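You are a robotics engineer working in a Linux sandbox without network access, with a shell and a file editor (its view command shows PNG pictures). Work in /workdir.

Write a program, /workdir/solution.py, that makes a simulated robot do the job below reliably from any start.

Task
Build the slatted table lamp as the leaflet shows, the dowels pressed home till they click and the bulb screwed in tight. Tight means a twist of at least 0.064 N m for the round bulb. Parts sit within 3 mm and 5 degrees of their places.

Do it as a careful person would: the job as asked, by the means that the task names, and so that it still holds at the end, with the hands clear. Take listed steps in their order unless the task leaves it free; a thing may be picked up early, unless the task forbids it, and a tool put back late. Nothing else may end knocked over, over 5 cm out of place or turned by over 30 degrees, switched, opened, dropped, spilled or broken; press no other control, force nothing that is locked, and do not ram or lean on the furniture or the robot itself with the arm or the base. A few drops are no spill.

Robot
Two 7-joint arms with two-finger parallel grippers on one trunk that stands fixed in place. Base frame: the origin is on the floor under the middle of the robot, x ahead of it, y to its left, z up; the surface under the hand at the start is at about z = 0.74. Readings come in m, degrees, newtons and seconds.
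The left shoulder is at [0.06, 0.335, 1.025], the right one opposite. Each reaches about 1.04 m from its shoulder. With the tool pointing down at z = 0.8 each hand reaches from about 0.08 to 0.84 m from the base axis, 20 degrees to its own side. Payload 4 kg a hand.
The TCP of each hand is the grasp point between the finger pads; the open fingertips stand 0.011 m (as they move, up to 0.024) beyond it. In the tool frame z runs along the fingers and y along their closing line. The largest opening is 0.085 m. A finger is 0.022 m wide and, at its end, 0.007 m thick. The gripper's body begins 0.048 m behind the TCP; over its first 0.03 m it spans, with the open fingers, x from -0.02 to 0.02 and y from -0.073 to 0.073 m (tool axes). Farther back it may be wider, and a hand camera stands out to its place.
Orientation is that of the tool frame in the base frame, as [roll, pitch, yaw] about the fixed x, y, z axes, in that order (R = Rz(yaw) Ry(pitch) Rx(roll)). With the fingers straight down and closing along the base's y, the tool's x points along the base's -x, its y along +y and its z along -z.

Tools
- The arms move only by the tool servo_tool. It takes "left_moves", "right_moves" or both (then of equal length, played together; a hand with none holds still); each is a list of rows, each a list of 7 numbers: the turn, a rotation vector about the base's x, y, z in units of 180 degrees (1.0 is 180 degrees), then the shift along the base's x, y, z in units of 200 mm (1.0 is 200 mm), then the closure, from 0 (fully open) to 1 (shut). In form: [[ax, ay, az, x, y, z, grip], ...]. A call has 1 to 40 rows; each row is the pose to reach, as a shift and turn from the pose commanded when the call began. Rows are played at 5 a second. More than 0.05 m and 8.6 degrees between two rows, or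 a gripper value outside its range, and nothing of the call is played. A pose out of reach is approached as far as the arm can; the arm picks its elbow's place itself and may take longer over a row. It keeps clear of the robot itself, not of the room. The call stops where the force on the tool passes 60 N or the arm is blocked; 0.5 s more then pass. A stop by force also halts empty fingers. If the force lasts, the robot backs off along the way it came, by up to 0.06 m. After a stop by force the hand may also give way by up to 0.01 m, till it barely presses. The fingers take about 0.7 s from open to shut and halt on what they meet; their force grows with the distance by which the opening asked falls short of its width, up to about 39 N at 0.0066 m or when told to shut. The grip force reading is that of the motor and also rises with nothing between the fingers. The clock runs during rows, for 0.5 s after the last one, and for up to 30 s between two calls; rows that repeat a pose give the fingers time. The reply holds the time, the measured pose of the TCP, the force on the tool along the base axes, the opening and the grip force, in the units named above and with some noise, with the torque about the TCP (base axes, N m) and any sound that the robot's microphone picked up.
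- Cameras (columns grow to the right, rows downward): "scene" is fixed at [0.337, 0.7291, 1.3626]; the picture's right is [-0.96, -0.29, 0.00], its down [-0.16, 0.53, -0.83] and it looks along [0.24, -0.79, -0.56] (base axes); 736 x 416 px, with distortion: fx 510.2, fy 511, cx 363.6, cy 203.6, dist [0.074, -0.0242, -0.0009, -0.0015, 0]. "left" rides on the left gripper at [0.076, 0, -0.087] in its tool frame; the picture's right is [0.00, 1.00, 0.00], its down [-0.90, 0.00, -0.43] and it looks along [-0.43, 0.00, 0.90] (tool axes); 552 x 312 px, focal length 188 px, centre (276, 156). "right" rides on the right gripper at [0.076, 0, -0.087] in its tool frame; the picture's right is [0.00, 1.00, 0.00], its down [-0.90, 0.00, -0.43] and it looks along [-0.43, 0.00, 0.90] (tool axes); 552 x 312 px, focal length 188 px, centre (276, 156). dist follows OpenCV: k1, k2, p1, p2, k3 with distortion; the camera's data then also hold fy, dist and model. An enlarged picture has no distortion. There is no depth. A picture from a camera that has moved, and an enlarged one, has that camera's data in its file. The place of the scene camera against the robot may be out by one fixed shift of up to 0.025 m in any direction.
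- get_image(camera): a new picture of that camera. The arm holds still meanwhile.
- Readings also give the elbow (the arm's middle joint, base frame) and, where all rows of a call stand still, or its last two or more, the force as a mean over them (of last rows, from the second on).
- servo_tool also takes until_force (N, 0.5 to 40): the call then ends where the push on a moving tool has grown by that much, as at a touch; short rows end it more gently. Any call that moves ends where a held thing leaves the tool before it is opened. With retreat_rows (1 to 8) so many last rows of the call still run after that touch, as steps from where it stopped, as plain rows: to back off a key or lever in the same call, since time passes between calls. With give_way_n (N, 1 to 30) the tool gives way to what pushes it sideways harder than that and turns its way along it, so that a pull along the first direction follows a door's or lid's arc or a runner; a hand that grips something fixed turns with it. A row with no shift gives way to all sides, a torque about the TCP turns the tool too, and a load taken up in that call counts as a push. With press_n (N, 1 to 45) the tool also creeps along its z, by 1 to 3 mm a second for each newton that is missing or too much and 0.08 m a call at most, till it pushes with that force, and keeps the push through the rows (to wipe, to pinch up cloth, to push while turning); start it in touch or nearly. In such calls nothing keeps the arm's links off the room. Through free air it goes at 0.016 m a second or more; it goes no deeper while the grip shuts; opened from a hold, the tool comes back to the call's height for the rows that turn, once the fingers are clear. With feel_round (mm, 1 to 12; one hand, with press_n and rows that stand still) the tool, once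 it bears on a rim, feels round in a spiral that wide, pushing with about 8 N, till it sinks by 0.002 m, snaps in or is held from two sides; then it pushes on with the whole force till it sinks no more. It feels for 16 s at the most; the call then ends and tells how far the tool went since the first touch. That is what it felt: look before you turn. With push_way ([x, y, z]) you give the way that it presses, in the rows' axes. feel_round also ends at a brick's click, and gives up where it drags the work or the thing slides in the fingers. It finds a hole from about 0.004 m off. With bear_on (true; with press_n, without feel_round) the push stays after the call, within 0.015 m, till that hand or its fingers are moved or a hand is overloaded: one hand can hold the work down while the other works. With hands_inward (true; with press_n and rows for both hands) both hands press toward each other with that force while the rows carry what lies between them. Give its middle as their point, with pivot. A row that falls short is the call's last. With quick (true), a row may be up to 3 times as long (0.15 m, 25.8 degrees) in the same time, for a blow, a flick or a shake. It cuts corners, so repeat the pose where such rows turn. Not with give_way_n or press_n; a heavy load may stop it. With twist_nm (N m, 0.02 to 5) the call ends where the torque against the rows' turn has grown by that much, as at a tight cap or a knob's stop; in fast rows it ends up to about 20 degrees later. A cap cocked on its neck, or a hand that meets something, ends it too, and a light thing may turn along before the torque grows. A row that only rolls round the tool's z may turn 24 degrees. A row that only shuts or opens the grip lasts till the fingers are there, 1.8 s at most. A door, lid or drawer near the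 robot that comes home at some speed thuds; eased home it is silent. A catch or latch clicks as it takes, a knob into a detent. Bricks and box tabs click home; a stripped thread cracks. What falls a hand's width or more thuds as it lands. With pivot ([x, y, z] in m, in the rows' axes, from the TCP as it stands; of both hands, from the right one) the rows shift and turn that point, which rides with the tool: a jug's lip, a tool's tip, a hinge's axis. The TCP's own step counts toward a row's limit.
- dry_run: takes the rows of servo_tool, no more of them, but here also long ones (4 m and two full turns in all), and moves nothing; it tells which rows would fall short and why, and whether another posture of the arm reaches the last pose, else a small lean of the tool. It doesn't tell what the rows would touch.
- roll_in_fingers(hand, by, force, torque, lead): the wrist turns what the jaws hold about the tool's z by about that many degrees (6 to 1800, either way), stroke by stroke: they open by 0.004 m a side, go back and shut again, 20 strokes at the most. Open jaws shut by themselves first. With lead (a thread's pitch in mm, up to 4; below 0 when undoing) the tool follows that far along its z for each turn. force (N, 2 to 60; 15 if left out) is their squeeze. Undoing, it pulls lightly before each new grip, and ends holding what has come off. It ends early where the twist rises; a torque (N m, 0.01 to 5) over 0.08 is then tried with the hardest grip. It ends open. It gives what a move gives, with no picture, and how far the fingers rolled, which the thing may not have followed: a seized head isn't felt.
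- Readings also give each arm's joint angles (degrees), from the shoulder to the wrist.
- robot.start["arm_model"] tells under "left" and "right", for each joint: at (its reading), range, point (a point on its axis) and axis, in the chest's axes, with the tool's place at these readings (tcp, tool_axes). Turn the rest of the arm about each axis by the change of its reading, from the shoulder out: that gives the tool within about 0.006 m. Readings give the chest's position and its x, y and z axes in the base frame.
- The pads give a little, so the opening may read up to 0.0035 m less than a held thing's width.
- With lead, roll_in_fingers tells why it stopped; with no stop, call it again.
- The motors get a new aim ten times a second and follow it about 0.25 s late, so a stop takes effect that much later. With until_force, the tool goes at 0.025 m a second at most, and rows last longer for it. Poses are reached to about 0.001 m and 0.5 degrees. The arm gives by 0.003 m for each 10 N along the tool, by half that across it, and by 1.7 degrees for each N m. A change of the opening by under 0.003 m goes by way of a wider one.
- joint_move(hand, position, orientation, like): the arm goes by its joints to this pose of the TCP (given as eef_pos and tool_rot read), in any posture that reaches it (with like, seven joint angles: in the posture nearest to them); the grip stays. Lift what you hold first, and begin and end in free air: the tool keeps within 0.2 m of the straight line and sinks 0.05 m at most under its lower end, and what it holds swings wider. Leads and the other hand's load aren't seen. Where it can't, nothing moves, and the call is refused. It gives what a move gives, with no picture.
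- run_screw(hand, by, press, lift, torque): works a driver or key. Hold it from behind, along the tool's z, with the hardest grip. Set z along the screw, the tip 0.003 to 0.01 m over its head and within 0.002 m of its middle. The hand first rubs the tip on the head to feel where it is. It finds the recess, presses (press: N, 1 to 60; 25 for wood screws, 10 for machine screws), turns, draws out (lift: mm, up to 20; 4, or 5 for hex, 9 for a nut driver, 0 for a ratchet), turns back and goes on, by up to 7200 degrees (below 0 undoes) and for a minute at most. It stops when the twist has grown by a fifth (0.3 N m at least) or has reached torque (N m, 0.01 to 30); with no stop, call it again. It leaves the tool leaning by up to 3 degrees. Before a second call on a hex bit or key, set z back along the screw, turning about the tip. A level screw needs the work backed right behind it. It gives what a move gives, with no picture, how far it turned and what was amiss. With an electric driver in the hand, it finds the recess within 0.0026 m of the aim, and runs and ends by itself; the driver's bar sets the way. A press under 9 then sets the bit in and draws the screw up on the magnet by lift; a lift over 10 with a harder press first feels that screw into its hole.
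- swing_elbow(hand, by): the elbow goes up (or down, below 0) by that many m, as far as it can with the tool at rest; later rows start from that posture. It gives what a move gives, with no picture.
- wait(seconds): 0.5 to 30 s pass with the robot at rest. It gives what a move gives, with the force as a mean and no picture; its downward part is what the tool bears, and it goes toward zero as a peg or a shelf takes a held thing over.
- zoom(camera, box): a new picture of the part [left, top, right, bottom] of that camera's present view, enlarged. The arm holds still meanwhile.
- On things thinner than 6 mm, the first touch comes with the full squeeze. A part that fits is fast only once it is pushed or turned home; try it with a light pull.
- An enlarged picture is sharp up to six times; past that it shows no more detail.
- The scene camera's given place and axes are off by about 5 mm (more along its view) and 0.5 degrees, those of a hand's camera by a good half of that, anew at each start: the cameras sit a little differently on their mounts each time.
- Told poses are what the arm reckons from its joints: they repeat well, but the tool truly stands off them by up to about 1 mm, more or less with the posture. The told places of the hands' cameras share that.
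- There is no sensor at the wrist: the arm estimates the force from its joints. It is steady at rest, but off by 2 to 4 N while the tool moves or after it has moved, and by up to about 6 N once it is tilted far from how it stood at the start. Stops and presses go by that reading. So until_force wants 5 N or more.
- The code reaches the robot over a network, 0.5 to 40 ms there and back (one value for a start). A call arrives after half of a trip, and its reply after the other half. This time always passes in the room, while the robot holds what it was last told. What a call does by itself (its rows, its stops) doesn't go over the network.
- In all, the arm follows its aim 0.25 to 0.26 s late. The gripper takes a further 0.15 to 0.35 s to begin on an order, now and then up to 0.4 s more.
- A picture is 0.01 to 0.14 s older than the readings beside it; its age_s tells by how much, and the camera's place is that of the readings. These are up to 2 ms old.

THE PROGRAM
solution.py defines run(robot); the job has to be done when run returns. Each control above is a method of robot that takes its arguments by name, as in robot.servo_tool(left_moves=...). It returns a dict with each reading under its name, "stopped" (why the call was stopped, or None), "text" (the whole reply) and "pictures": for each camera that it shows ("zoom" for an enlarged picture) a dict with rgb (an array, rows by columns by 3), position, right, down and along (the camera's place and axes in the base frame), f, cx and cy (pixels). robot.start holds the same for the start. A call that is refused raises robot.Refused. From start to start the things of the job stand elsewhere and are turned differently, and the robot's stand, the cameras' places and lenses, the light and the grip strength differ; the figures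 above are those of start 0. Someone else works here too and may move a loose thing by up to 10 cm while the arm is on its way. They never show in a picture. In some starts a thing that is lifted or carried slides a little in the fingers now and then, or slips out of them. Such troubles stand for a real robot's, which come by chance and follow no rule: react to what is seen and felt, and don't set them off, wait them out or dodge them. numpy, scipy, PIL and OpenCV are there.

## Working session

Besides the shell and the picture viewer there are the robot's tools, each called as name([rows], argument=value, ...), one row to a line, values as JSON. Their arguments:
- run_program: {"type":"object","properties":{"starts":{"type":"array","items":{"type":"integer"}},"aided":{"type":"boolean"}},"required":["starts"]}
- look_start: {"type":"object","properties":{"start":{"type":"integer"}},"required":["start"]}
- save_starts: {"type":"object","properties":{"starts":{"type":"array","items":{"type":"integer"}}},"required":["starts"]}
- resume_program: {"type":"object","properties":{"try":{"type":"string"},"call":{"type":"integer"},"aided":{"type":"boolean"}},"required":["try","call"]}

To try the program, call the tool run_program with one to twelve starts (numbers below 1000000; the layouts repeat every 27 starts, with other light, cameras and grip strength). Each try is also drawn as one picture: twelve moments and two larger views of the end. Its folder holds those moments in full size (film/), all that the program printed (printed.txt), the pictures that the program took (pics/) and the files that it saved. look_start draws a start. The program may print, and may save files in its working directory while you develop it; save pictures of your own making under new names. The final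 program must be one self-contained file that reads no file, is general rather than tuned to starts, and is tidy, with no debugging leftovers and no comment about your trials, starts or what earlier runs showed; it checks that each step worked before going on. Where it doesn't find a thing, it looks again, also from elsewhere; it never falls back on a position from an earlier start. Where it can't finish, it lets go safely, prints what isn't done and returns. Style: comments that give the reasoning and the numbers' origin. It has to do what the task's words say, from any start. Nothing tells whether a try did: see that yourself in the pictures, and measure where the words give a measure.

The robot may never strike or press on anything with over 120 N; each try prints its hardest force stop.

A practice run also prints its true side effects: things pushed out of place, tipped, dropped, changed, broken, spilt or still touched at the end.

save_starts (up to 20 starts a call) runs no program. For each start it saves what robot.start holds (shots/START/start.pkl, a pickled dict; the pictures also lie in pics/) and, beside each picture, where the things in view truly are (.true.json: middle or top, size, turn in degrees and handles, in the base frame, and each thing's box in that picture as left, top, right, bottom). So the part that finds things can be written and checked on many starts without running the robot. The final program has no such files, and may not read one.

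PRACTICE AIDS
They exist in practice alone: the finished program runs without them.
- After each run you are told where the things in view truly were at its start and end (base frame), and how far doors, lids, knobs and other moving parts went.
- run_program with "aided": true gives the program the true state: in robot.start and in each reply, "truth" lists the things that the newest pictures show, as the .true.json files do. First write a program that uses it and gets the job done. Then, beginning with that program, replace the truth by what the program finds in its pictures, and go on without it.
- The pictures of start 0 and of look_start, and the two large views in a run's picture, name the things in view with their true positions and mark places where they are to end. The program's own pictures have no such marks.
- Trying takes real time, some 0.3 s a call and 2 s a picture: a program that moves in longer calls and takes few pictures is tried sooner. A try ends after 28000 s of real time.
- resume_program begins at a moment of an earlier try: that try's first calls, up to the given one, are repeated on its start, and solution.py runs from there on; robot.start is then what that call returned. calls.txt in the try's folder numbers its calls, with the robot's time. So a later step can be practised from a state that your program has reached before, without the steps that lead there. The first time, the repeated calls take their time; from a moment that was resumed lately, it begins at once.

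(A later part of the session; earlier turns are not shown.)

run_program(starts=[148,165,168,170,171,172,173,174,175,189,190,191], aided=true)

```text
start 148: the program ran to its end; ended at 1819 s after 822 calls; force stops 0; side effects: sl slat2a was dropped, not set down; sl slat0b was dropped, not set down; sl shade was dropped, not set down; picture: runs/018_start148/film.png
truly, at the start (base frame, m): lamp base middle [0.448, -0.051, 0.768], turned -13.0 degrees; tube shade middle [0.616, 0.108, 0.792], turned -36.0 degrees; long slat middle [0.645, 0.252, 0.751], turned -85.0 degrees; long slat middle [0.482, 0.376, 0.751], turned 154.0 degrees; short slat middle [0.5, -0.241, 0.751], turned 52.0 degrees; short slat middle [0.753, -0.383, 0.751], turned 106.0 degrees; long slat middle [0.463, 0.201, 0.751], turned 108.0 degrees; long slat middle [0.708, -0.012, 0.751], turned -105.0 degrees; short slat middle [0.629, -0.38, 0.751], turned -2.0 degrees; short slat middle [0.622, -0.12, 0.751], turned 104.0 degrees; lamp frame middle [0.737, -0.21, 0.749], turned 84.0 degrees; beech dowel middle [0.77, 0.33, 0.811], turned -180.0 degrees; beech dowel middle [0.77, 0.29, 0.811], turned -180.0 degrees; beech dowel middle [0.77, 0.25, 0.811], turned -180.0 degrees; beech dowel middle [0.77, 0.21, 0.811], turned -180.0 degrees; round bulb middle [0.616, 0.39, 0.776], turned 122.0 degrees
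truly, at the end (base frame, m): lamp base middle [0.448, -0.051, 0.768], turned -14.0 degrees; tube shade middle [0.448, -0.05, 0.818], turned 21.0 degrees; long slat middle [0.459, -0.006, 0.777], turned -14.0 degrees; long slat middle [0.437, -0.095, 0.821], turned 166.0 degrees; short slat middle [0.384, -0.035, 0.799], turned 76.0 degrees; short slat middle [0.512, -0.067, 0.799], turned 76.0 degrees; long slat middle [0.459, -0.006, 0.821], turned -14.0 degrees; long slat middle [0.437, -0.095, 0.777], turned 166.0 degrees; short slat middle [0.384, -0.034, 0.843], turned -104.0 degrees; short slat middle [0.512, -0.067, 0.843], turned -104.0 degrees; lamp frame middle [0.447, -0.05, 0.863], turned 166.0 degrees; beech dowel middle [0.523, -0.022, 0.815], turned 136.0 degrees; beech dowel middle [0.501, -0.112, 0.815], turned 136.0 degrees; beech dowel middle [0.395, 0.01, 0.815], turned -133.0 degrees; beech dowel middle [0.373, -0.079, 0.815], turned -61.0 degrees; round bulb middle [0.448, -0.051, 0.811], turned -99.0 degrees
Trying again: the dowel slipped out of the fingers.
Trying again: the dowel slipped out of the fingers.
Trying again: the dowel slipped out of the fingers.
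Trying again: the right arm fell short of a pose.
Trying again: the tube shade slipped out of the fingers.
Trying again: the long slat is not where it was.
Trying again: the long slat slipped out of the fingers.
Trying again: the short slat slipped out of the fingers.
Trying again: the short slat slipped out of the fingers.
Trying again: the short slat slipped out of the fingers.
Trying again: the long slat slipped out of the fingers.
The lamp is built.
calls 822 pics 206 t 1818 real 1375 cpu 109

start 165: the program ran to its end; ended at 1445 s after 669 calls; force stops 0; side effects: none; picture: runs/018_start165/film.png
truly, at the start (base frame, m): lamp base middle [0.6, 0.05, 0.768], turned -90.0 degrees; tube shade middle [0.398, 0.027, 0.792], turned 18.0 degrees; long slat middle [0.395, 0.167, 0.751], turned 79.0 degrees; long slat middle [0.491, 0.363, 0.751], turned 22.0 degrees; short slat middle [0.744, 0.093, 0.751], turned -160.0 degrees; short slat middle [0.48, -0.142, 0.751], turned 167.0 degrees; long slat middle [0.608, 0.261, 0.751], turned -86.0 degrees; long slat middle [0.708, 0.335, 0.751], turned 92.0 degrees; short slat middle [0.526, -0.246, 0.751], turned -7.0 degrees; short slat middle [0.647, -0.381, 0.751], turned -91.0 degrees; lamp frame middle [0.7, -0.135, 0.749], turned 1.0 degrees; beech dowel middle [0.77, 0.43, 0.811], turned 180.0 degrees; beech dowel middle [0.77, 0.39, 0.811], turned 180.0 degrees; beech dowel middle [0.77, 0.35, 0.811], turned 180.0 degrees; beech dowel middle [0.77, 0.31, 0.811], turned 180.0 degrees; round bulb middle [0.478, 0.047, 0.776], turned -121.0 degrees
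truly, at the end (base frame, m): lamp base middle [0.54, 0.019, 0.768], turned -122.0 degrees; tube shade middle [0.54, 0.018, 0.818], turned 32.0 degrees; long slat middle [0.501, 0.043, 0.777], turned 58.0 degrees; long slat middle [0.579, -0.005, 0.821], turned -122.0 degrees; short slat middle [0.505, -0.037, 0.799], turned 148.0 degrees; short slat middle [0.575, 0.075, 0.799], turned 148.0 degrees; long slat middle [0.579, -0.006, 0.777], turned -122.0 degrees; long slat middle [0.501, 0.043, 0.821], turned -122.0 degrees; short slat middle [0.506, -0.037, 0.843], turned 148.0 degrees; lamp frame middle [0.541, 0.019, 0.863], turned 58.0 degrees; beech dowel middle [0.614, 0.051, 0.815], turned 114.0 degrees; beech dowel middle [0.536, 0.1, 0.815], turned 148.0 degrees; round bulb middle [0.54, 0.019, 0.811], turned 105.0 degrees; regulator knob middle [0.63, 0.55, 0.752], turned 180.0 degrees; regulator bonnet middle [0.63, 0.635, 0.777], turned 180.0 degrees; quick coupler middle [0.725, 0.615, 0.778], turned 180.0 degrees
Trying again: the base did not come down to the table.
Trying again: the dowel slipped out of the fingers.
Trying again: the dowel slipped out of the fingers.
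Trying again: the bulb slipped out of the fingers.
Trying again: the long slat slipped out of the fingers.
Trying again: the short slat slipped out of the fingers.
The lamp is built.
calls 669 pics 165 t 1445 real 1297 cpu 79

start 168: the program ran to its end; ended at 1563 s after 723 calls; force stops 0; side effects: none; picture: runs/018_start168/film.png
truly, at the start (base frame, m): lamp base middle [0.6, -0.1, 0.768], turned -90.0 degrees; tube shade middle [0.734, -0.09, 0.792], turned 124.0 degrees; long slat middle [0.476, 0.195, 0.751], turned -60.0 degrees; long slat middle [0.695, 0.099, 0.751], turned 88.0 degrees; short slat middle [0.401, -0.181, 0.751], turned 154.0 degrees; short slat middle [0.695, -0.345, 0.751], turned -7.0 degrees; long slat middle [0.422, -0.044, 0.751], turned -74.0 degrees; long slat middle [0.66, 0.281, 0.751], turned -103.0 degrees; short slat middle [0.415, -0.307, 0.751], turned -108.0 degrees; short slat middle [0.605, -0.526, 0.751], turned 152.0 degrees; lamp frame middle [0.873, -0.419, 0.749], turned -52.0 degrees; beech dowel middle [0.77, 0.28, 0.811], turned 180.0 degrees; beech dowel middle [0.77, 0.24, 0.811], turned 180.0 degrees; beech dowel middle [0.77, 0.2, 0.811], turned 180.0 degrees; beech dowel middle [0.77, 0.16, 0.811], turned 180.0 degrees; round bulb middle [0.594, 0.079, 0.776], turned -141.0 degrees
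truly, at the end (base frame, m): lamp base middle [0.476, -0.022, 0.768], turned -88.0 degrees; tube shade middle [0.477, -0.022, 0.818], turned -3.0 degrees; long slat middle [0.43, -0.024, 0.777], turned -88.0 degrees; long slat middle [0.522, -0.021, 0.777], turned 92.0 degrees; short slat middle [0.474, 0.043, 0.799], turned -178.0 degrees; short slat middle [0.474, 0.044, 0.843], turned 2.0 degrees; long slat middle [0.43, -0.024, 0.821], turned -88.0 degrees; long slat middle [0.522, -0.021, 0.821], turned -88.0 degrees; short slat middle [0.478, -0.088, 0.799], turned -178.0 degrees; lamp frame middle [0.476, -0.022, 0.863], turned -88.0 degrees; beech dowel middle [0.524, -0.087, 0.815], turned 60.0 degrees; beech dowel middle [0.432, -0.09, 0.815], turned -69.0 degrees; round bulb middle [0.476, -0.022, 0.811], turned 32.0 degrees; regulator bonnet middle [0.63, 0.485, 0.777], turned 180.0 degrees; regulator knob middle [0.63, 0.4, 0.752], turned 180.0 degrees; quick coupler middle [0.725, 0.525, 0.778], turned 180.0 degrees
Trying again: the dowel lies otherwise than planned for.
Trying again: the dowel slipped out of the fingers.
Trying again: the dowel slipped out of the fingers.
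Trying again: the tube shade slipped out of the fingers.
Trying again: the short slat slipped out of the fingers.
Trying again: the long slat slipped out of the fingers.
Trying again: something has been moved.
The lamp is built.
calls 723 pics 188 t 1563 real 1356 cpu 101

start 170: the program ran to its end; ended at 1466 s after 667 calls; force stops 0; side effects: none; picture: runs/018_start170/film.png
truly, at the start (base frame, m): lamp base middle [0.623, -0.073, 0.768], turned 86.0 degrees; tube shade middle [0.419, 0.016, 0.792], turned -31.0 degrees; long slat middle [0.775, 0.359, 0.751], turned -178.0 degrees; long slat middle [0.62, 0.224, 0.751], turned -87.0 degrees; short slat middle [0.525, -0.238, 0.751], turned 161.0 degrees; short slat middle [0.434, -0.06, 0.751], turned 6.0 degrees; long slat middle [0.446, 0.11, 0.751], turned -172.0 degrees; long slat middle [0.709, 0.205, 0.751], turned -75.0 degrees; short slat middle [0.405, -0.35, 0.751], turned -175.0 degrees; short slat middle [0.553, -0.51, 0.751], turned 64.0 degrees; lamp frame middle [0.783, -0.451, 0.749], turned 10.0 degrees; beech dowel middle [0.77, 0.28, 0.811], turned -180.0 degrees; beech dowel middle [0.77, 0.24, 0.811], turned -180.0 degrees; beech dowel middle [0.77, 0.2, 0.811], turned -180.0 degrees; beech dowel middle [0.77, 0.16, 0.811], turned -180.0 degrees; round bulb middle [0.768, -0.201, 0.776], turned -143.0 degrees
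truly, at the end (base frame, m): lamp base middle [0.561, -0.021, 0.768], turned 105.0 degrees; tube shade middle [0.561, -0.022, 0.818], turned -30.0 degrees; long slat middle [0.606, -0.009, 0.821], turned 105.0 degrees; long slat middle [0.606, -0.009, 0.777], turned -75.0 degrees; short slat middle [0.578, -0.085, 0.799], turned -165.0 degrees; short slat middle [0.578, -0.085, 0.843], turned 15.0 degrees; long slat middle [0.517, -0.033, 0.821], turned -75.0 degrees; long slat middle [0.517, -0.033, 0.777], turned 105.0 degrees; short slat middle [0.544, 0.043, 0.799], turned -165.0 degrees; short slat middle [0.544, 0.042, 0.843], turned 15.0 degrees; lamp frame middle [0.561, -0.021, 0.863], turned 105.0 degrees; beech dowel middle [0.589, 0.054, 0.815], turned 150.0 degrees; beech dowel middle [0.5, 0.031, 0.815], turned -6.0 degrees; beech dowel middle [0.533, -0.097, 0.815], turned 135.0 degrees; beech dowel middle [0.622, -0.073, 0.815], turned 149.0 degrees; round bulb middle [0.561, -0.021, 0.811], turned 71.0 degrees
Trying again: the dowel slipped out of the fingers.
Trying again: the dowel slipped out of the fingers.
Trying again: the long slat slipped out of the fingers.
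Trying again: the long slat slipped out of the fingers.
Trying again: the long slat slipped out of the fingers.
Trying again: the short slat lies otherwise than planned for.
The lamp is built.
calls 667 pics 169 t 1466 real 1246 cpu 101

start 171: the program ran to its end; ended at 1320 s after 607 calls; force stops 0; side effects: none; picture: runs/018_start171/film.png
truly, at the start (base frame, m): lamp base middle [0.64, -0.019, 0.768], turned -175.0 degrees; tube shade middle [0.421, 0.014, 0.792], turned -75.0 degrees; long slat middle [0.446, 0.204, 0.751], turned 76.0 degrees; long slat middle [0.549, 0.272, 0.751], turned -123.0 degrees; short slat middle [0.573, -0.188, 0.751], turned -8.0 degrees; short slat middle [0.34, -0.118, 0.751], turned -94.0 degrees; long slat middle [0.684, 0.303, 0.751], turned -113.0 degrees; long slat middle [0.771, -0.033, 0.751], turned -94.0 degrees; short slat middle [0.497, -0.507, 0.751], turned 82.0 degrees; short slat middle [0.507, -0.328, 0.751], turned -124.0 degrees; lamp frame middle [0.72, -0.238, 0.749], turned 93.0 degrees; beech dowel middle [0.77, 0.33, 0.811], turned 180.0 degrees; beech dowel middle [0.77, 0.29, 0.811], turned 180.0 degrees; beech dowel middle [0.77, 0.25, 0.811], turned 180.0 degrees; beech dowel middle [0.77, 0.21, 0.811], turned 180.0 degrees; round bulb middle [0.612, 0.134, 0.776], turned -3.0 degrees
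truly, at the end (base frame, m): lamp base middle [0.565, -0.017, 0.768], turned 167.0 degrees; tube shade middle [0.564, -0.017, 0.818], turned -87.0 degrees; long slat middle [0.575, 0.027, 0.777], turned 167.0 degrees; long slat middle [0.554, -0.062, 0.821], turned 167.0 degrees; short slat middle [0.5, -0.003, 0.799], turned 77.0 degrees; short slat middle [0.629, -0.032, 0.843], turned 77.0 degrees; long slat middle [0.575, 0.027, 0.821], turned 167.0 degrees; long slat middle [0.554, -0.062, 0.777], turned 167.0 degrees; short slat middle [0.5, -0.002, 0.843], turned 77.0 degrees; short slat middle [0.629, -0.032, 0.799], turned -103.0 degrees; lamp frame middle [0.565, -0.017, 0.863], turned 167.0 degrees; beech dowel middle [0.639, 0.013, 0.815], turned 59.0 degrees; beech dowel middle [0.619, -0.077, 0.815], turned 152.0 degrees; beech dowel middle [0.51, 0.042, 0.815], turned 137.0 degrees; beech dowel middle [0.49, -0.047, 0.815], turned 22.0 degrees; round bulb middle [0.565, -0.017, 0.811], turned 169.0 degrees
Trying again: the base slipped out of the fingers.
Trying again: the dowel lies otherwise than planned for.
Trying again: the dowel slipped out of the fingers.
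Trying again: the dowel slipped out of the fingers.
Trying again: the short slat slipped out of the fingers.
Trying again: the long slat slipped out of the fingers.
The lamp is built.
calls 607 pics 158 t 1320 real 1066 cpu 71

start 172: the program ran to its end; ended at 1313 s after 596 calls; force stops 0; side effects: none; picture: runs/018_start172/film.png
truly, at the start (base frame, m): lamp base middle [0.712, 0.026, 0.768], turned 2.0 degrees; tube shade middle [0.47, 0.17, 0.792], turned -98.0 degrees; long slat middle [0.41, 0.32, 0.751], turned -79.0 degrees; long slat middle [0.558, 0.225, 0.751], turned -72.0 degrees; short slat middle [0.505, -0.144, 0.751], turned -82.0 degrees; short slat middle [0.419, 0.04, 0.751], turned -89.0 degrees; long slat middle [0.653, 0.231, 0.751], turned -94.0 degrees; long slat middle [0.72, 0.268, 0.751], turned 88.0 degrees; short slat middle [0.54, -0.395, 0.751], turned -158.0 degrees; short slat middle [0.62, -0.103, 0.751], turned -169.0 degrees; lamp frame middle [0.729, -0.324, 0.749], turned -109.0 degrees; beech dowel middle [0.77, 0.33, 0.811], turned 180.0 degrees; beech dowel middle [0.77, 0.29, 0.811], turned 180.0 degrees; beech dowel middle [0.77, 0.25, 0.811], turned 180.0 degrees; beech dowel middle [0.77, 0.21, 0.811], turned 180.0 degrees; round bulb middle [0.686, -0.184, 0.776], turned 92.0 degrees
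truly, at the end (base frame, m): lamp base middle [0.439, 0.039, 0.768], turned -1.0 degrees; tube shade middle [0.439, 0.039, 0.818], turned -116.0 degrees; long slat middle [0.44, 0.085, 0.777], turned -1.0 degrees; long slat middle [0.439, -0.007, 0.777], turned -1.0 degrees; long slat middle [0.439, -0.006, 0.821], turned -1.0 degrees; long slat middle [0.44, 0.085, 0.821], turned 179.0 degrees; short slat middle [0.505, 0.039, 0.843], turned -90.0 degrees; short slat middle [0.505, 0.039, 0.799], turned -91.0 degrees; lamp frame middle [0.439, 0.039, 0.863], turned 0.0 degrees; beech dowel middle [0.506, 0.085, 0.815], turned 149.0 degrees; beech dowel middle [0.374, 0.086, 0.815], turned -141.0 degrees; beech dowel middle [0.373, -0.006, 0.815], turned 87.0 degrees; round bulb middle [0.439, 0.039, 0.811], turned -53.0 degrees; regulator bonnet middle [0.63, 0.535, 0.777], turned 180.0 degrees; quick coupler middle [0.725, 0.515, 0.778], turned 180.0 degrees; quick coupler middle [0.725, 0.575, 0.778], turned 180.0 degrees
Trying again: the short slat slipped out of the fingers.
Trying again: the dowel slipped out of the fingers.
Trying again: the dowel slipped out of the fingers.
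Trying again: the long slat slipped out of the fingers.
Trying again: the long slat slipped out of the fingers.
Trying again: the short slat slipped out of the fingers.
The lamp is built.
calls 596 pics 151 t 1314 real 1084 cpu 95

start 173: the program ran to its end; ended at 1117 s after 544 calls; force stops 0; side effects: sl slat0b was dropped, not set down; sl slat2a was dropped, not set down; sl frame was dropped, not set down; picture: runs/018_start173/film.png
truly, at the start (base frame, m): lamp base middle [0.513, -0.177, 0.768], turned 86.0 degrees; tube shade middle [0.71, -0.125, 0.792], turned -14.0 degrees; long slat middle [0.639, 0.076, 0.751], turned -83.0 degrees; long slat middle [0.45, -0.015, 0.751], turned -176.0 degrees; short slat middle [0.722, -0.215, 0.751], turned -161.0 degrees; short slat middle [0.538, -0.604, 0.751], turned -10.0 degrees; long slat middle [0.368, 0.13, 0.751], turned 142.0 degrees; long slat middle [0.717, 0.138, 0.751], turned -96.0 degrees; short slat middle [0.544, -0.51, 0.751], turned -22.0 degrees; short slat middle [0.367, -0.233, 0.751], turned -117.0 degrees; lamp frame middle [0.735, -0.44, 0.749], turned -92.0 degrees; beech dowel middle [0.77, 0.23, 0.811], turned 180.0 degrees; beech dowel middle [0.77, 0.19, 0.811], turned 180.0 degrees; beech dowel middle [0.77, 0.15, 0.811], turned 180.0 degrees; beech dowel middle [0.77, 0.11, 0.811], turned 180.0 degrees; round bulb middle [0.628, -0.115, 0.776], turned -163.0 degrees
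truly, at the end (base frame, m): lamp base middle [0.5, -0.081, 0.768], turned 104.0 degrees; tube shade middle [0.5, -0.081, 0.818], turned -14.0 degrees; long slat middle [0.545, -0.069, 0.777], turned -76.0 degrees; long slat middle [0.456, -0.092, 0.821], turned 105.0 degrees; short slat middle [0.484, -0.017, 0.799], turned -166.0 degrees; long slat middle [0.456, -0.092, 0.777], turned 104.0 degrees; long slat middle [0.545, -0.069, 0.821], turned -76.0 degrees; short slat middle [0.517, -0.144, 0.843], turned 14.0 degrees; short slat middle [0.517, -0.145, 0.799], turned -166.0 degrees; lamp frame middle [0.5, -0.081, 0.863], turned -76.0 degrees; beech dowel middle [0.44, -0.028, 0.815], turned 135.0 degrees; beech dowel middle [0.529, -0.006, 0.815], turned 134.0 degrees; round bulb middle [0.5, -0.081, 0.811], turned 21.0 degrees; regulator bonnet middle [0.63, 0.435, 0.777], turned 180.0 degrees; regulator knob middle [0.63, 0.35, 0.752], turned 180.0 degrees; pressure gauge middle [0.725, 0.545, 0.774], turned 180.0 degrees
Trying again: the long slat slipped out of the fingers.
Trying again: the long slat slipped out of the fingers.
Trying again: the short slat slipped out of the fingers.
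Trying again: the frame slipped out of the fingers.
The lamp is built.
calls 544 pics 134 t 1117 real 881 cpu 36

start 174: the program ran to its end; ended at 1134 s after 508 calls; force stops 0; side effects: none; picture: runs/018_start174/film.png
truly, at the start (base frame, m): lamp base middle [0.598, 0.06, 0.768], turned 5.0 degrees; tube shade middle [0.417, 0.1, 0.792], turned 100.0 degrees; long slat middle [0.521, 0.282, 0.751], turned -87.0 degrees; long slat middle [0.611, 0.275, 0.751], turned 116.0 degrees; short slat middle [0.466, -0.155, 0.751], turned 30.0 degrees; short slat middle [0.608, -0.172, 0.751], turned 166.0 degrees; long slat middle [0.41, 0.224, 0.751], turned 52.0 degrees; long slat middle [0.709, 0.313, 0.751], turned -77.0 degrees; short slat middle [0.44, -0.321, 0.751], turned 39.0 degrees; short slat middle [0.585, -0.346, 0.751], turned -142.0 degrees; lamp frame middle [0.784, -0.383, 0.749], turned 18.0 degrees; beech dowel middle [0.77, 0.33, 0.811], turned 180.0 degrees; beech dowel middle [0.77, 0.29, 0.811], turned 180.0 degrees; beech dowel middle [0.77, 0.25, 0.811], turned 180.0 degrees; beech dowel middle [0.77, 0.21, 0.811], turned 180.0 degrees; round bulb middle [0.768, 0.064, 0.776], turned -19.0 degrees
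truly, at the end (base frame, m): lamp base middle [0.56, 0.021, 0.768], turned 0.0 degrees; tube shade middle [0.559, 0.021, 0.818], turned 115.0 degrees; long slat middle [0.56, 0.067, 0.777], turned 0.0 degrees; long slat middle [0.56, 0.067, 0.821], turned 0.0 degrees; short slat middle [0.626, 0.021, 0.799], turned 90.0 degrees; short slat middle [0.494, 0.021, 0.799], turned -90.0 degrees; long slat middle [0.56, -0.025, 0.777], turned 0.0 degrees; long slat middle [0.56, -0.025, 0.821], turned 180.0 degrees; short slat middle [0.494, 0.021, 0.843], turned 90.0 degrees; short slat middle [0.626, 0.021, 0.843], turned -90.0 degrees; lamp frame middle [0.56, 0.021, 0.863], turned 0.0 degrees; beech dowel middle [0.626, 0.067, 0.815], turned 150.0 degrees; beech dowel middle [0.626, -0.025, 0.815], turned 150.0 degrees; beech dowel middle [0.494, 0.067, 0.815], turned 150.0 degrees; beech dowel middle [0.494, -0.025, 0.815], turned 135.0 degrees; round bulb middle [0.56, 0.021, 0.811], turned 151.0 degrees
Trying again: the long slat slipped out of the fingers.
Trying again: the short slat slipped out of the fingers.
The lamp is built.
calls 508 pics 135 t 1134 real 971 cpu 107

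start 175: the program ran to its end; ended at 534 s after 239 calls; force stops 0; side effects: none; picture: runs/018_start175/film.png
truly, at the start (base frame, m): lamp base middle [0.448, -0.051, 0.768], turned -14.0 degrees; tube shade middle [0.616, 0.108, 0.792], turned -36.0 degrees; long slat middle [0.646, 0.251, 0.751], turned -85.0 degrees; long slat middle [0.482, 0.376, 0.751], turned 154.0 degrees; short slat middle [0.5, -0.241, 0.751], turned 52.0 degrees; short slat middle [0.753, -0.384, 0.751], turned 106.0 degrees; long slat middle [0.463, 0.201, 0.751], turned 108.0 degrees; long slat middle [0.708, -0.012, 0.751], turned -105.0 degrees; short slat middle [0.629, -0.38, 0.751], turned -2.0 degrees; short slat middle [0.622, -0.12, 0.751], turned 104.0 degrees; lamp frame middle [0.737, -0.21, 0.749], turned 84.0 degrees; beech dowel middle [0.77, 0.33, 0.811], turned 180.0 degrees; beech dowel middle [0.77, 0.29, 0.811], turned 180.0 degrees; beech dowel middle [0.77, 0.25, 0.811], turned 180.0 degrees; beech dowel middle [0.77, 0.21, 0.811], turned 180.0 degrees; round bulb middle [0.616, 0.39, 0.776], turned 122.0 degrees
truly, at the end (base frame, m): lamp base middle [0.448, -0.051, 0.768], turned -14.0 degrees; tube shade middle [0.616, 0.108, 0.792], turned -36.0 degrees; long slat middle [0.646, 0.252, 0.751], turned -84.0 degrees; long slat middle [0.482, 0.376, 0.751], turned 154.0 degrees; short slat middle [0.5, -0.241, 0.751], turned 52.0 degrees; short slat middle [0.753, -0.384, 0.751], turned 106.0 degrees; long slat middle [0.463, 0.201, 0.751], turned 108.0 degrees; long slat middle [0.708, -0.012, 0.751], turned -105.0 degrees; short slat middle [0.629, -0.38, 0.751], turned -2.0 degrees; short slat middle [0.622, -0.12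, 0.751], turned 104.0 degrees; lamp frame middle [0.737, -0.21, 0.749], turned 84.0 degrees; beech dowel middle [0.524, -0.023, 0.815], turned 136.0 degrees; beech dowel middle [0.502, -0.112, 0.815], turned 137.0 degrees; beech dowel middle [0.395, 0.009, 0.815], turned 137.0 degrees; beech dowel middle [0.373, -0.081, 0.815], turned 50.0 degrees; round bulb middle [0.448, -0.051, 0.82], turned 79.0 degrees
Trying again: the dowel slipped out of the fingers.
Trying again: the dowel lies otherwise than planned for.
Stopped: no bulb was found. Not fitted: bulb, tube shade, long slat, long slat, short slat, short slat, long slat, long slat, short slat, short slat, frame.
calls 239 pics 78 t 534 real 418 cpu 61

start 189: the program ran to its end; ended at 1371 s after 657 calls; force stops 0; side effects: sl slat2b was dropped, not set down; sl slat0a was dropped, not set down; sl frame was dropped, not set down; picture: runs/018_start189/film.png
truly, at the start (base frame, m): lamp base middle [0.7, -0.104, 0.768], turned 177.0 degrees; tube shade middle [0.639, 0.061, 0.792], turned 121.0 degrees; long slat middle [0.372, 0.142, 0.751], turned -164.0 degrees; long slat middle [0.561, 0.246, 0.751], turned -60.0 degrees; short slat middle [0.348, -0.256, 0.751], turned 94.0 degrees; short slat middle [0.549, -0.208, 0.751], turned -91.0 degrees; long slat middle [0.405, -0.028, 0.751], turned -40.0 degrees; long slat middle [0.683, 0.197, 0.751], turned 103.0 degrees; short slat middle [0.473, -0.238, 0.751], turned 114.0 degrees; short slat middle [0.42, -0.38, 0.751], turned 166.0 degrees; lamp frame middle [0.721, -0.312, 0.749], turned 91.0 degrees; beech dowel middle [0.77, 0.33, 0.811], turned 180.0 degrees; beech dowel middle [0.77, 0.29, 0.811], turned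 180.0 degrees; beech dowel middle [0.77, 0.25, 0.811], turned 180.0 degrees; beech dowel middle [0.77, 0.21, 0.811], turned 180.0 degrees; round bulb middle [0.731, 0.05, 0.776], turned -82.0 degrees
truly, at the end (base frame, m): lamp base middle [0.479, 0.0, 0.768], turned -180.0 degrees; tube shade middle [0.479, 0.0, 0.818], turned 106.0 degrees; long slat middle [0.479, 0.046, 0.821], turned 180.0 degrees; long slat middle [0.48, -0.046, 0.777], turned 0.0 degrees; short slat middle [0.413, 0.0, 0.843], turned 90.0 degrees; short slat middle [0.413, -0.001, 0.799], turned -90.0 degrees; long slat middle [0.48, -0.046, 0.821], turned -180.0 degrees; long slat middle [0.479, 0.046, 0.777], turned -180.0 degrees; short slat middle [0.545, 0.0, 0.799], turned 90.0 degrees; short slat middle [0.546, 0.0, 0.843], turned -90.0 degrees; lamp frame middle [0.48, 0.0, 0.863], turned -180.0 degrees; beech dowel middle [0.545, 0.046, 0.815], turned 150.0 degrees; beech dowel middle [0.546, -0.046, 0.815], turned 136.0 degrees; beech dowel middle [0.413, 0.046, 0.815], turned 133.0 degrees; beech dowel middle [0.414, -0.046, 0.815], turned 48.0 degrees; round bulb middle [0.479, 0.0, 0.811], turned 72.0 degrees
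Trying again: the long slat slipped out of the fingers.
Trying again: the long slat slipped out of the fingers.
Trying again: the dowel slipped out of the fingers.
Trying again: the long slat slipped out of the fingers.
Trying again: the long slat slipped out of the fingers.
Trying again: the long slat slipped out of the fingers.
Trying again: the long slat slipped out of the fingers.
Trying again: the frame slipped out of the fingers.
The lamp is built.
calls 657 pics 160 t 1371 real 1112 cpu 60

start 190: the program ran to its end; ended at 1368 s after 632 calls; force stops 0; side effects: none; picture: runs/018_start190/film.png
truly, at the start (base frame, m): lamp base middle [0.573, -0.072, 0.768], turned -6.0 degrees; tube shade middle [0.766, -0.157, 0.792], turned -164.0 degrees; long slat middle [0.577, 0.037, 0.751], turned -3.0 degrees; long slat middle [0.585, 0.177, 0.751], turned -93.0 degrees; short slat middle [0.362, -0.222, 0.751], turned 93.0 degrees; short slat middle [0.515, -0.355, 0.751], turned -30.0 degrees; long slat middle [0.67, 0.179, 0.751], turned -90.0 degrees; long slat middle [0.332, 0.118, 0.751], turned -123.0 degrees; short slat middle [0.537, -0.534, 0.751], turned 28.0 degrees; short slat middle [0.498, -0.204, 0.751], turned -6.0 degrees; lamp frame middle [0.733, -0.451, 0.749], turned -97.0 degrees; beech dowel middle [0.77, 0.23, 0.811], turned -180.0 degrees; beech dowel middle [0.77, 0.19, 0.811], turned -180.0 degrees; beech dowel middle [0.77, 0.15, 0.811], turned -180.0 degrees; beech dowel middle [0.77, 0.11, 0.811], turned -180.0 degrees; round bulb middle [0.741, 0.284, 0.776], turned 172.0 degrees
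truly, at the end (base frame, m): lamp base middle [0.501, -0.021, 0.768], turned 0.0 degrees; tube shade middle [0.5, -0.021, 0.818], turned -113.0 degrees; long slat middle [0.5, 0.025, 0.821], turned 0.0 degrees; long slat middle [0.501, -0.067, 0.777], turned -180.0 degrees; short slat middle [0.567, -0.021, 0.799], turned 90.0 degrees; short slat middle [0.435, -0.022, 0.843], turned 91.0 degrees; long slat middle [0.501, -0.067, 0.821], turned 0.0 degrees; long slat middle [0.5, 0.025, 0.777], turned 0.0 degrees; short slat middle [0.567, -0.02, 0.843], turned 91.0 degrees; short slat middle [0.435, -0.022, 0.799], turned 90.0 degrees; lamp frame middle [0.501, -0.021, 0.863], turned 1.0 degrees; beech dowel middle [0.566, 0.025, 0.815], turned 174.0 degrees; beech dowel middle [0.567, -0.067, 0.815], turned 36.0 degrees; beech dowel middle [0.434, 0.024, 0.815], turned 136.0 degrees; beech dowel middle [0.435, -0.068, 0.815], turned 69.0 degrees; round bulb middle [0.501, -0.021, 0.811], turned -32.0 degrees
Trying again: the dowel slipped out of the fingers.
Trying again: the dowel slipped out of the fingers.
Trying again: the dowel slipped out of the fingers.
Trying again: something has been moved.
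Trying again: something has been moved.
Trying again: the tube shade slipped out of the fingers.
Trying again: something has been moved.
Trying again: the short slat slipped out of the fingers.
Trying again: the short slat slipped out of the fingers.
Trying again: the frame slipped out of the fingers.
The lamp is built.
calls 632 pics 165 t 1368 real 1094 cpu 75

start 191: the program ran to its end; ended at 537 s after 247 calls; force stops 0; side effects: none; picture: runs/018_start191/film.png
truly, at the start (base frame, m): lamp base middle [0.45, 0.009, 0.768], turned 79.0 degrees; tube shade middle [0.556, 0.2, 0.792], turned 75.0 degrees; long slat middle [0.405, 0.378, 0.751], turned 98.0 degrees; long slat middle [0.532, 0.37, 0.751], turned -105.0 degrees; short slat middle [0.555, -0.161, 0.751], turned -5.0 degrees; short slat middle [0.626, -0.008, 0.751], turned 2.0 degrees; long slat middle [0.618, 0.298, 0.751], turned -91.0 degrees; long slat middle [0.687, 0.362, 0.751], turned -83.0 degrees; short slat middle [0.397, -0.186, 0.751], turned 67.0 degrees; short slat middle [0.726, -0.363, 0.751], turned -80.0 degrees; lamp frame middle [0.742, -0.159, 0.749], turned -97.0 degrees; beech dowel middle [0.77, 0.43, 0.811], turned 180.0 degrees; beech dowel middle [0.77, 0.39, 0.811], turned 180.0 degrees; beech dowel middle [0.77, 0.35, 0.811], turned 180.0 degrees; beech dowel middle [0.77, 0.31, 0.811], turned 180.0 degrees; round bulb middle [0.68, 0.062, 0.776], turned 29.0 degrees
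truly, at the end (base frame, m): lamp base middle [0.45, 0.009, 0.768], turned 79.0 degrees; tube shade middle [0.556, 0.2, 0.792], turned 75.0 degrees; long slat middle [0.405, 0.378, 0.751], turned 98.0 degrees; long slat middle [0.532, 0.37, 0.751], turned -105.0 degrees; short slat middle [0.555, -0.161, 0.751], turned -5.0 degrees; short slat middle [0.58, -0.34, 0.751], turned 30.0 degrees; long slat middle [0.618, 0.298, 0.751], turned -91.0 degrees; long slat middle [0.687, 0.362, 0.751], turned -83.0 degrees; short slat middle [0.397, -0.186, 0.751], turned 67.0 degrees; short slat middle [0.726, -0.363, 0.751], turned -80.0 degrees; lamp frame middle [0.742, -0.159, 0.749], turned -97.0 degrees; beech dowel middle [0.418, 0.082, 0.815], turned 125.0 degrees; beech dowel middle [0.509, 0.064, 0.815], turned 124.0 degrees; beech dowel middle [0.393, -0.048, 0.815], turned 109.0 degrees; beech dowel middle [0.483, -0.065, 0.815], turned 139.0 degrees; round bulb middle [0.45, 0.009, 0.82], turned 17.0 degrees
Stopped: no bulb was found. Not fitted: bulb, tube shade, long slat, long slat, short slat, short slat, long slat, long slat, short slat, short slat, frame.
calls 247 pics 81 t 537 real 430 cpu 55
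```

```bash
cd /workdir && ls && wc -l src/*.py && cat dev/hooks.py && cat dev/build.sh && cat dev/lg.sh
```

```text
__pycache__
dev
pics
runs
shots
solution.py
src
start0
   29 src/10_head.py
   67 src/20_pose.py
  186 src/30_shapes.py
  204 src/40_vision.py
  308 src/50_detect.py
  242 src/60_arm.py
  119 src/70_plan.py
  678 src/80_job.py
 1833 total


# ======================================================= DEV HOOKS (not part of the final file)
import time as _time, traceback as _tb, sys as _sys, pickle as _pk
_LOG = open('log.txt', 'w', buffering=1)
_S = dict(n=0, t=0.0, truth=None, depth=0, pic=0, job=None)
_TN = {'base': 'lamp base', 'bulb': 'round bulb', 'frame': 'lamp frame', 'dowel': 'beech dowel'}
np.set_printoptions(precision=1, suppress=True, linewidth=200)


def _log(*a):
    print(f"{_S['n']:4d} {_S['t']:6.1f} " + ' ' * _S['depth'], *a, file=_LOG)


class _Robot:
    def __init__(s, r):
        s.r, s.start, s.Refused = r, r.start, r.Refused

    def __getattr__(s, tool):
        def f(**k):
            job = _S['job']
            if tool == 'servo_tool' and job and job.arm.load and _S.get('drop') is not None and 'until_force' not in k:
                key = job.arm.name + '_moves'
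                if _S['drop'] < len(k[key]):
                    rows = [r[:6] + [1 - min(1, (job.arm.width + 0.012) / WIDE) if i >= _S['drop'] else r[6]] for i, r in enumerate(k[key][:_S['drop'] + 5])]
                    _S['drop'] = None
                    s.r.servo_tool(**{key: rows})
                    _log('INJECTED DROP', job.arm.load.name)
                    _S['n'] += 2
                    s.r.wait(seconds=1.5)
                    k = {key: [[0, 0, 0, 0, 0, 0, 1]] * 3}
                else:
                    _S['drop'] -= len(k[key])
            rep = getattr(s.r, tool)(**k)
            _S['n'] += 1
            _S['t'] = rep.get('t', _S['t'])
            if rep.get('truth') and rep.get('pictures'):
                _S['truth'] = rep['truth']
            if rep.get('pictures'):
                _S['pic'] += 1
            heard = [l for l in rep['text'].splitlines() if l.startswith('heard')]
            if tool in ('servo_tool', 'roll_in_fingers', 'joint_move'):
                h = k.get('hand') or ('left' if 'left_moves' in k else 'right')
                rows = len(k.get(h + '_moves', []))
                _log(f". {h[0]}{rows}{'u%g' % k['until_force'] if 'until_force' in k else ''}", np.array(rep[h + '_eef_pos']) * 1000,
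                     np.array(rep[h + '_tool_rot']).round(), 'F', np.array(rep[h + '_contact_force']), 'w%.1f' % (1000 * rep[h + '_grip_width']),
                     'j1 %.0f j2 %.0f j7 %.0f' % tuple(rep[h + '_joint angles'][i] for i in (0, 1, 6)), ('STOP ' + (str(rep['stopped'])[11:17] if 'changed' in rep['stopped'] else rep['stopped'][:150])) if rep['stopped'] else '', *heard)
                if tool != 'servo_tool' or (rep['stopped'] and 'changed' not in str(rep['stopped'])):
                    _log('TEXT', [l for l in rep['text'].splitlines() if not l.startswith(('left_', 'right_', 'chest', 't:'))])
            elif heard:
                _log(*heard)
            return rep
        return f


def _err(thing):
    if not _S['truth']:
        return ''
    ts = [t for t in _S['truth'] if t['name'] == _TN.get(thing.name, thing.name)]
    if not ts:
        return 'no truth'
    mid = apply(thing.T, (0, 0, 0.028)) if thing.name == 'base' else thing.middle
    t = min(ts, key=lambda t: norm(t['centre'] - mid))
    tilt = np.degrees(np.arccos(min(1, abs(thing.T[2, 2]))))
    return f"err {(mid - t['centre']) * 1000}" + ('' if thing.shape in ROUND else f" yaw {wrap(heading(thing.T[:3, 0]) - t['yaw'], 180):.1f}") + f" tilt {tilt:.1f}/{t['tilt']}"


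def _draw(p, things, others, name):
    k = 1100 / p.size[0]
    im = cv2.resize(np.uint8(p.rgb), None, fx=k, fy=k, interpolation=cv2.INTER_CUBIC)
    for t in things:
        tr = Trace(t, p, others)
        if len(tr.lines):
            tr.match(np.eye(4), 0.8)
            for q, f in zip(tr.pixels, tr.found):
                cv2.circle(im, np.int32(((q + 0.5) * k - 0.5) * 16), 22, (0, 0, 255) if f else (255, 0, 0), -1, cv2.LINE_AA, 4)
    cv2.imwrite(name, im[..., ::-1], [cv2.IMWRITE_JPEG_QUALITY, 80])


_fit0 = fit


def fit(thing, pictures, others, motion):
    r = _fit0(thing, pictures, others, motion)
    who = _sys._getframe(1).f_code.co_name
    who = _sys._getframe(2).f_code.co_name if who == '<listcomp>' else who
    if who not in ('judge', 'calibrate', 'fit_freely', '<genexpr>', 'seek_perched', 'on_the_base'):
        new = Thing(thing.shape, r[0])
        _log(f"FIT {who} {thing.name} share {r[1]:.2f} n {r[2]} moved {(new.middle - thing.middle) * 1000} {rotvec(r[0] @ inv(thing.T))}", _err(new))
        p = pictures[0]
        keep = p.in_front
        p.in_front = [t for t in keep if t is not thing]
        if 0: _draw(p, [new], [o for o in others if o is not thing], f"f{_S['n']:04d}_{who}_{thing.name.split()[0]}.jpg")
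        p.in_front = keep
    return r


_cal0 = calibrate


def calibrate(arm, pictures, thing):
    r = _cal0(arm, pictures, thing)
    _log(f'CAL {arm.name} share {r:.2f}', arm.mount[:3, 3] * 1000, rotvec(arm.mount).round(2).tolist(), _err(thing))
    return r


_disc0 = discover


def discover(shapes, pictures, known, clutter):
    t0 = _time.process_time()
    r = _disc0(shapes, pictures, known, clutter)
    _log(f'DISC {len(shapes)} wanted {len(pictures)} pics {_time.process_time() - t0:.1f}s:', *[f'{t.name}{(t.middle * 1000).round().astype(int)}' for t in r])
    return r


def _desc(a):
    if isinstance(a, Plan):
        p, q = a.thing.T @ a.grasp.hand, a.goal @ inv(a.grasp.held)
        return f"{a.arm.name} {a.thing.name} at {a.thing.middle * 1000} grip {a.grasp.hand[:3, 3] * 1000} lean {norm(tool_lean(p)):.0f}/{norm(tool_lean(q)):.0f} yaw {tool_yaw(p):.0f}/{tool_yaw(q):.0f} spare {a.spare * 1000:.0f}"
    if isinstance(a, Thing):
        return f'{a.name}{(a.middle * 1000).round()}'
    if isinstance(a, Step):
        return f'{a.shape.name}'
    if isinstance(a, np.ndarray) and a.shape == (4, 4):
        return f'{a[:3, 3] * 1000}y{heading(a[:3, 0]):.0f}'
    if isinstance(a, (float, np.floating)):
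        return f'{a:.4f}'
    return str(a) if isinstance(a, (str, bool, int, np.bool_, type(None))) else '_'


def _wrap(cls, name):
    f0 = getattr(cls, name, None)
    if f0 is None:
        return

    def f(self, *a, **k):
        _log('>', name, *map(_desc, a))
        _S['depth'] += 1
        t0 = _time.process_time()
        try:
            r = f0(self, *a, **k)
        except Exception as e:
            if not hasattr(e, 'told'):
                e.told = 1
                _log('!!', type(e).__name__, e)
            raise
        finally:
            _S['depth'] -= 1
        if r is not None:
            _log('<', name, _desc(r), f'cpu {_time.process_time() - t0:.1f}')
        return r
    setattr(cls, name, f)


for _n in 'survey seek_strays lose pick put_down relocate free recover choose_site bring insert press inspect screw_in push_home release shove'.split():
    _wrap(Job, _n)
_DROP = 0.2
_pick0, _perch0 = Job.pick, find_perched


def _pick(self, plan):
    _S['drop'] = None
    _pick0(self, plan)
    rng = _S.setdefault('rng', np.random.default_rng(int(self.arms[0].first.rgb.sum()) % 99991))
    key = (self.done, self.site is None)
    if key not in _S.setdefault('dropped', set()) and rng.random() < _DROP * (0.3 if plan.thing.name == 'base' else 1):
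        _S['drop'] = int(rng.integers(3, 20))
    _S['dropped'].add(key)


def find_perched(lost, pictures, known, clutter):
    shape, spot = lost.shape, lost.T
    t0 = _time.process_time()
    r = _perch0(lost, pictures, known, clutter)
    _pk.dump(dict(name=shape.name, spot=spot, pics=[p.n for p in pictures], known=[(t.name, t.T) for t in known], clutter=clutter, done=_S['job'].done), open(f"perch{_S['n']:04d}.pkl", 'wb'))
    _log(f'PERCH {shape.name} {_time.process_time() - t0:.1f}s', *((r.middle * 1000, _err(r)) if r else ('none',)))
    return r


Job.pick = _pick
_photo0, _play0, _init0 = Arm.photo, Arm.play, Job.__init__


def _init(self, robot):
    _init0(self, robot)
    _S['job'] = self


def _photo(self, points=None):
    p, j = _photo0(self, points), _S['job']
    p.n = _S['n']
    _pk.dump(dict(png=cv2.imencode('.png', np.uint8(p.rgb))[1], told=p.told, f=p.f, centre=p.centre, arm=self.name, T=self.T, opening=self.opening, mount=self.mount,
                  load=self.load and (self.load.name, self.load.T), width=self.width, things=[(t.name, t.T) for t in j.others()], done=j.done, truth=_S['truth'],
                  missing=[s.name for s in j.missing], who=_sys._getframe(1).f_code.co_name), open(f"p{_S['n']:04d}.pkl", 'wb'))
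    return p


def _play(self, poses, **k):
    r = _play0(self, poses, **k)
    if not r and self.off(poses[-1]) > 0.0025:
        _log('   off', (self.T - poses[-1])[:3, 3] * 1000, rotvec(self.T @ inv(poses[-1])))
    return r


Arm.photo, Arm.play, Job.__init__ = _photo, _play, _init
_adv0 = Job.advance


def _adv(self):
    if _S.get('done') != self.done:
        _S['done'] = self.done
        _log(f'===== STEP {self.done} {STEPS[self.done].shape.name}')
        _pk.dump(dict(things=[(t.name, t.T) for t in self.things], clutter=self.clutter, missing=[s.name for s in self.missing], done=self.done,
                      mounts=[a.mount for a in self.arms], n=_S['n'], arm=self.arm.name, closure=[a.closure for a in self.arms]), open(f'state{self.done}.pkl', 'wb'))
    return _adv0(self)


Job.advance = _adv
_build0 = Job.build


def _build(self):
    try:
        _build0(self)
    except Exception:
        _log(_tb.format_exc())
        raise


Job.build = _build
_run0 = run


def run(robot):
    t0 = _time.time()
    try:
        _run0(_Robot(robot))
    except Exception:
        _log(_tb.format_exc())
        print(_tb.format_exc()[-600:])
    print(f"calls {_S['n']} pics {_S['pic']} t {_S['t']:.0f} real {_time.time() - t0:.0f} cpu {_time.process_time():.0f}")
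#!/bin/bash
cd /workdir; cat src/*.py > solution.py; [ "$1" = dev ] && cat dev/hooks.py >> solution.py; python3 -m py_compile solution.py; wc -l solution.py
#!/bin/bash
# log without the plain moves:  lg.sh RUNDIR [from] [to] [width]
awk -v a=${2:-0} -v b=${3:-99999} '$1+0>=a && $1+0<=b' $1/log.txt | grep -v '^ *[0-9]* *[0-9.]* *\. [lr][0-9]* .* j7 [-0-9]* *$' | sed -e 's/  */ /g' -e 's/\[ /[/g' -e 's/ \]/]/g' | cut -c1-${4:-170}
```

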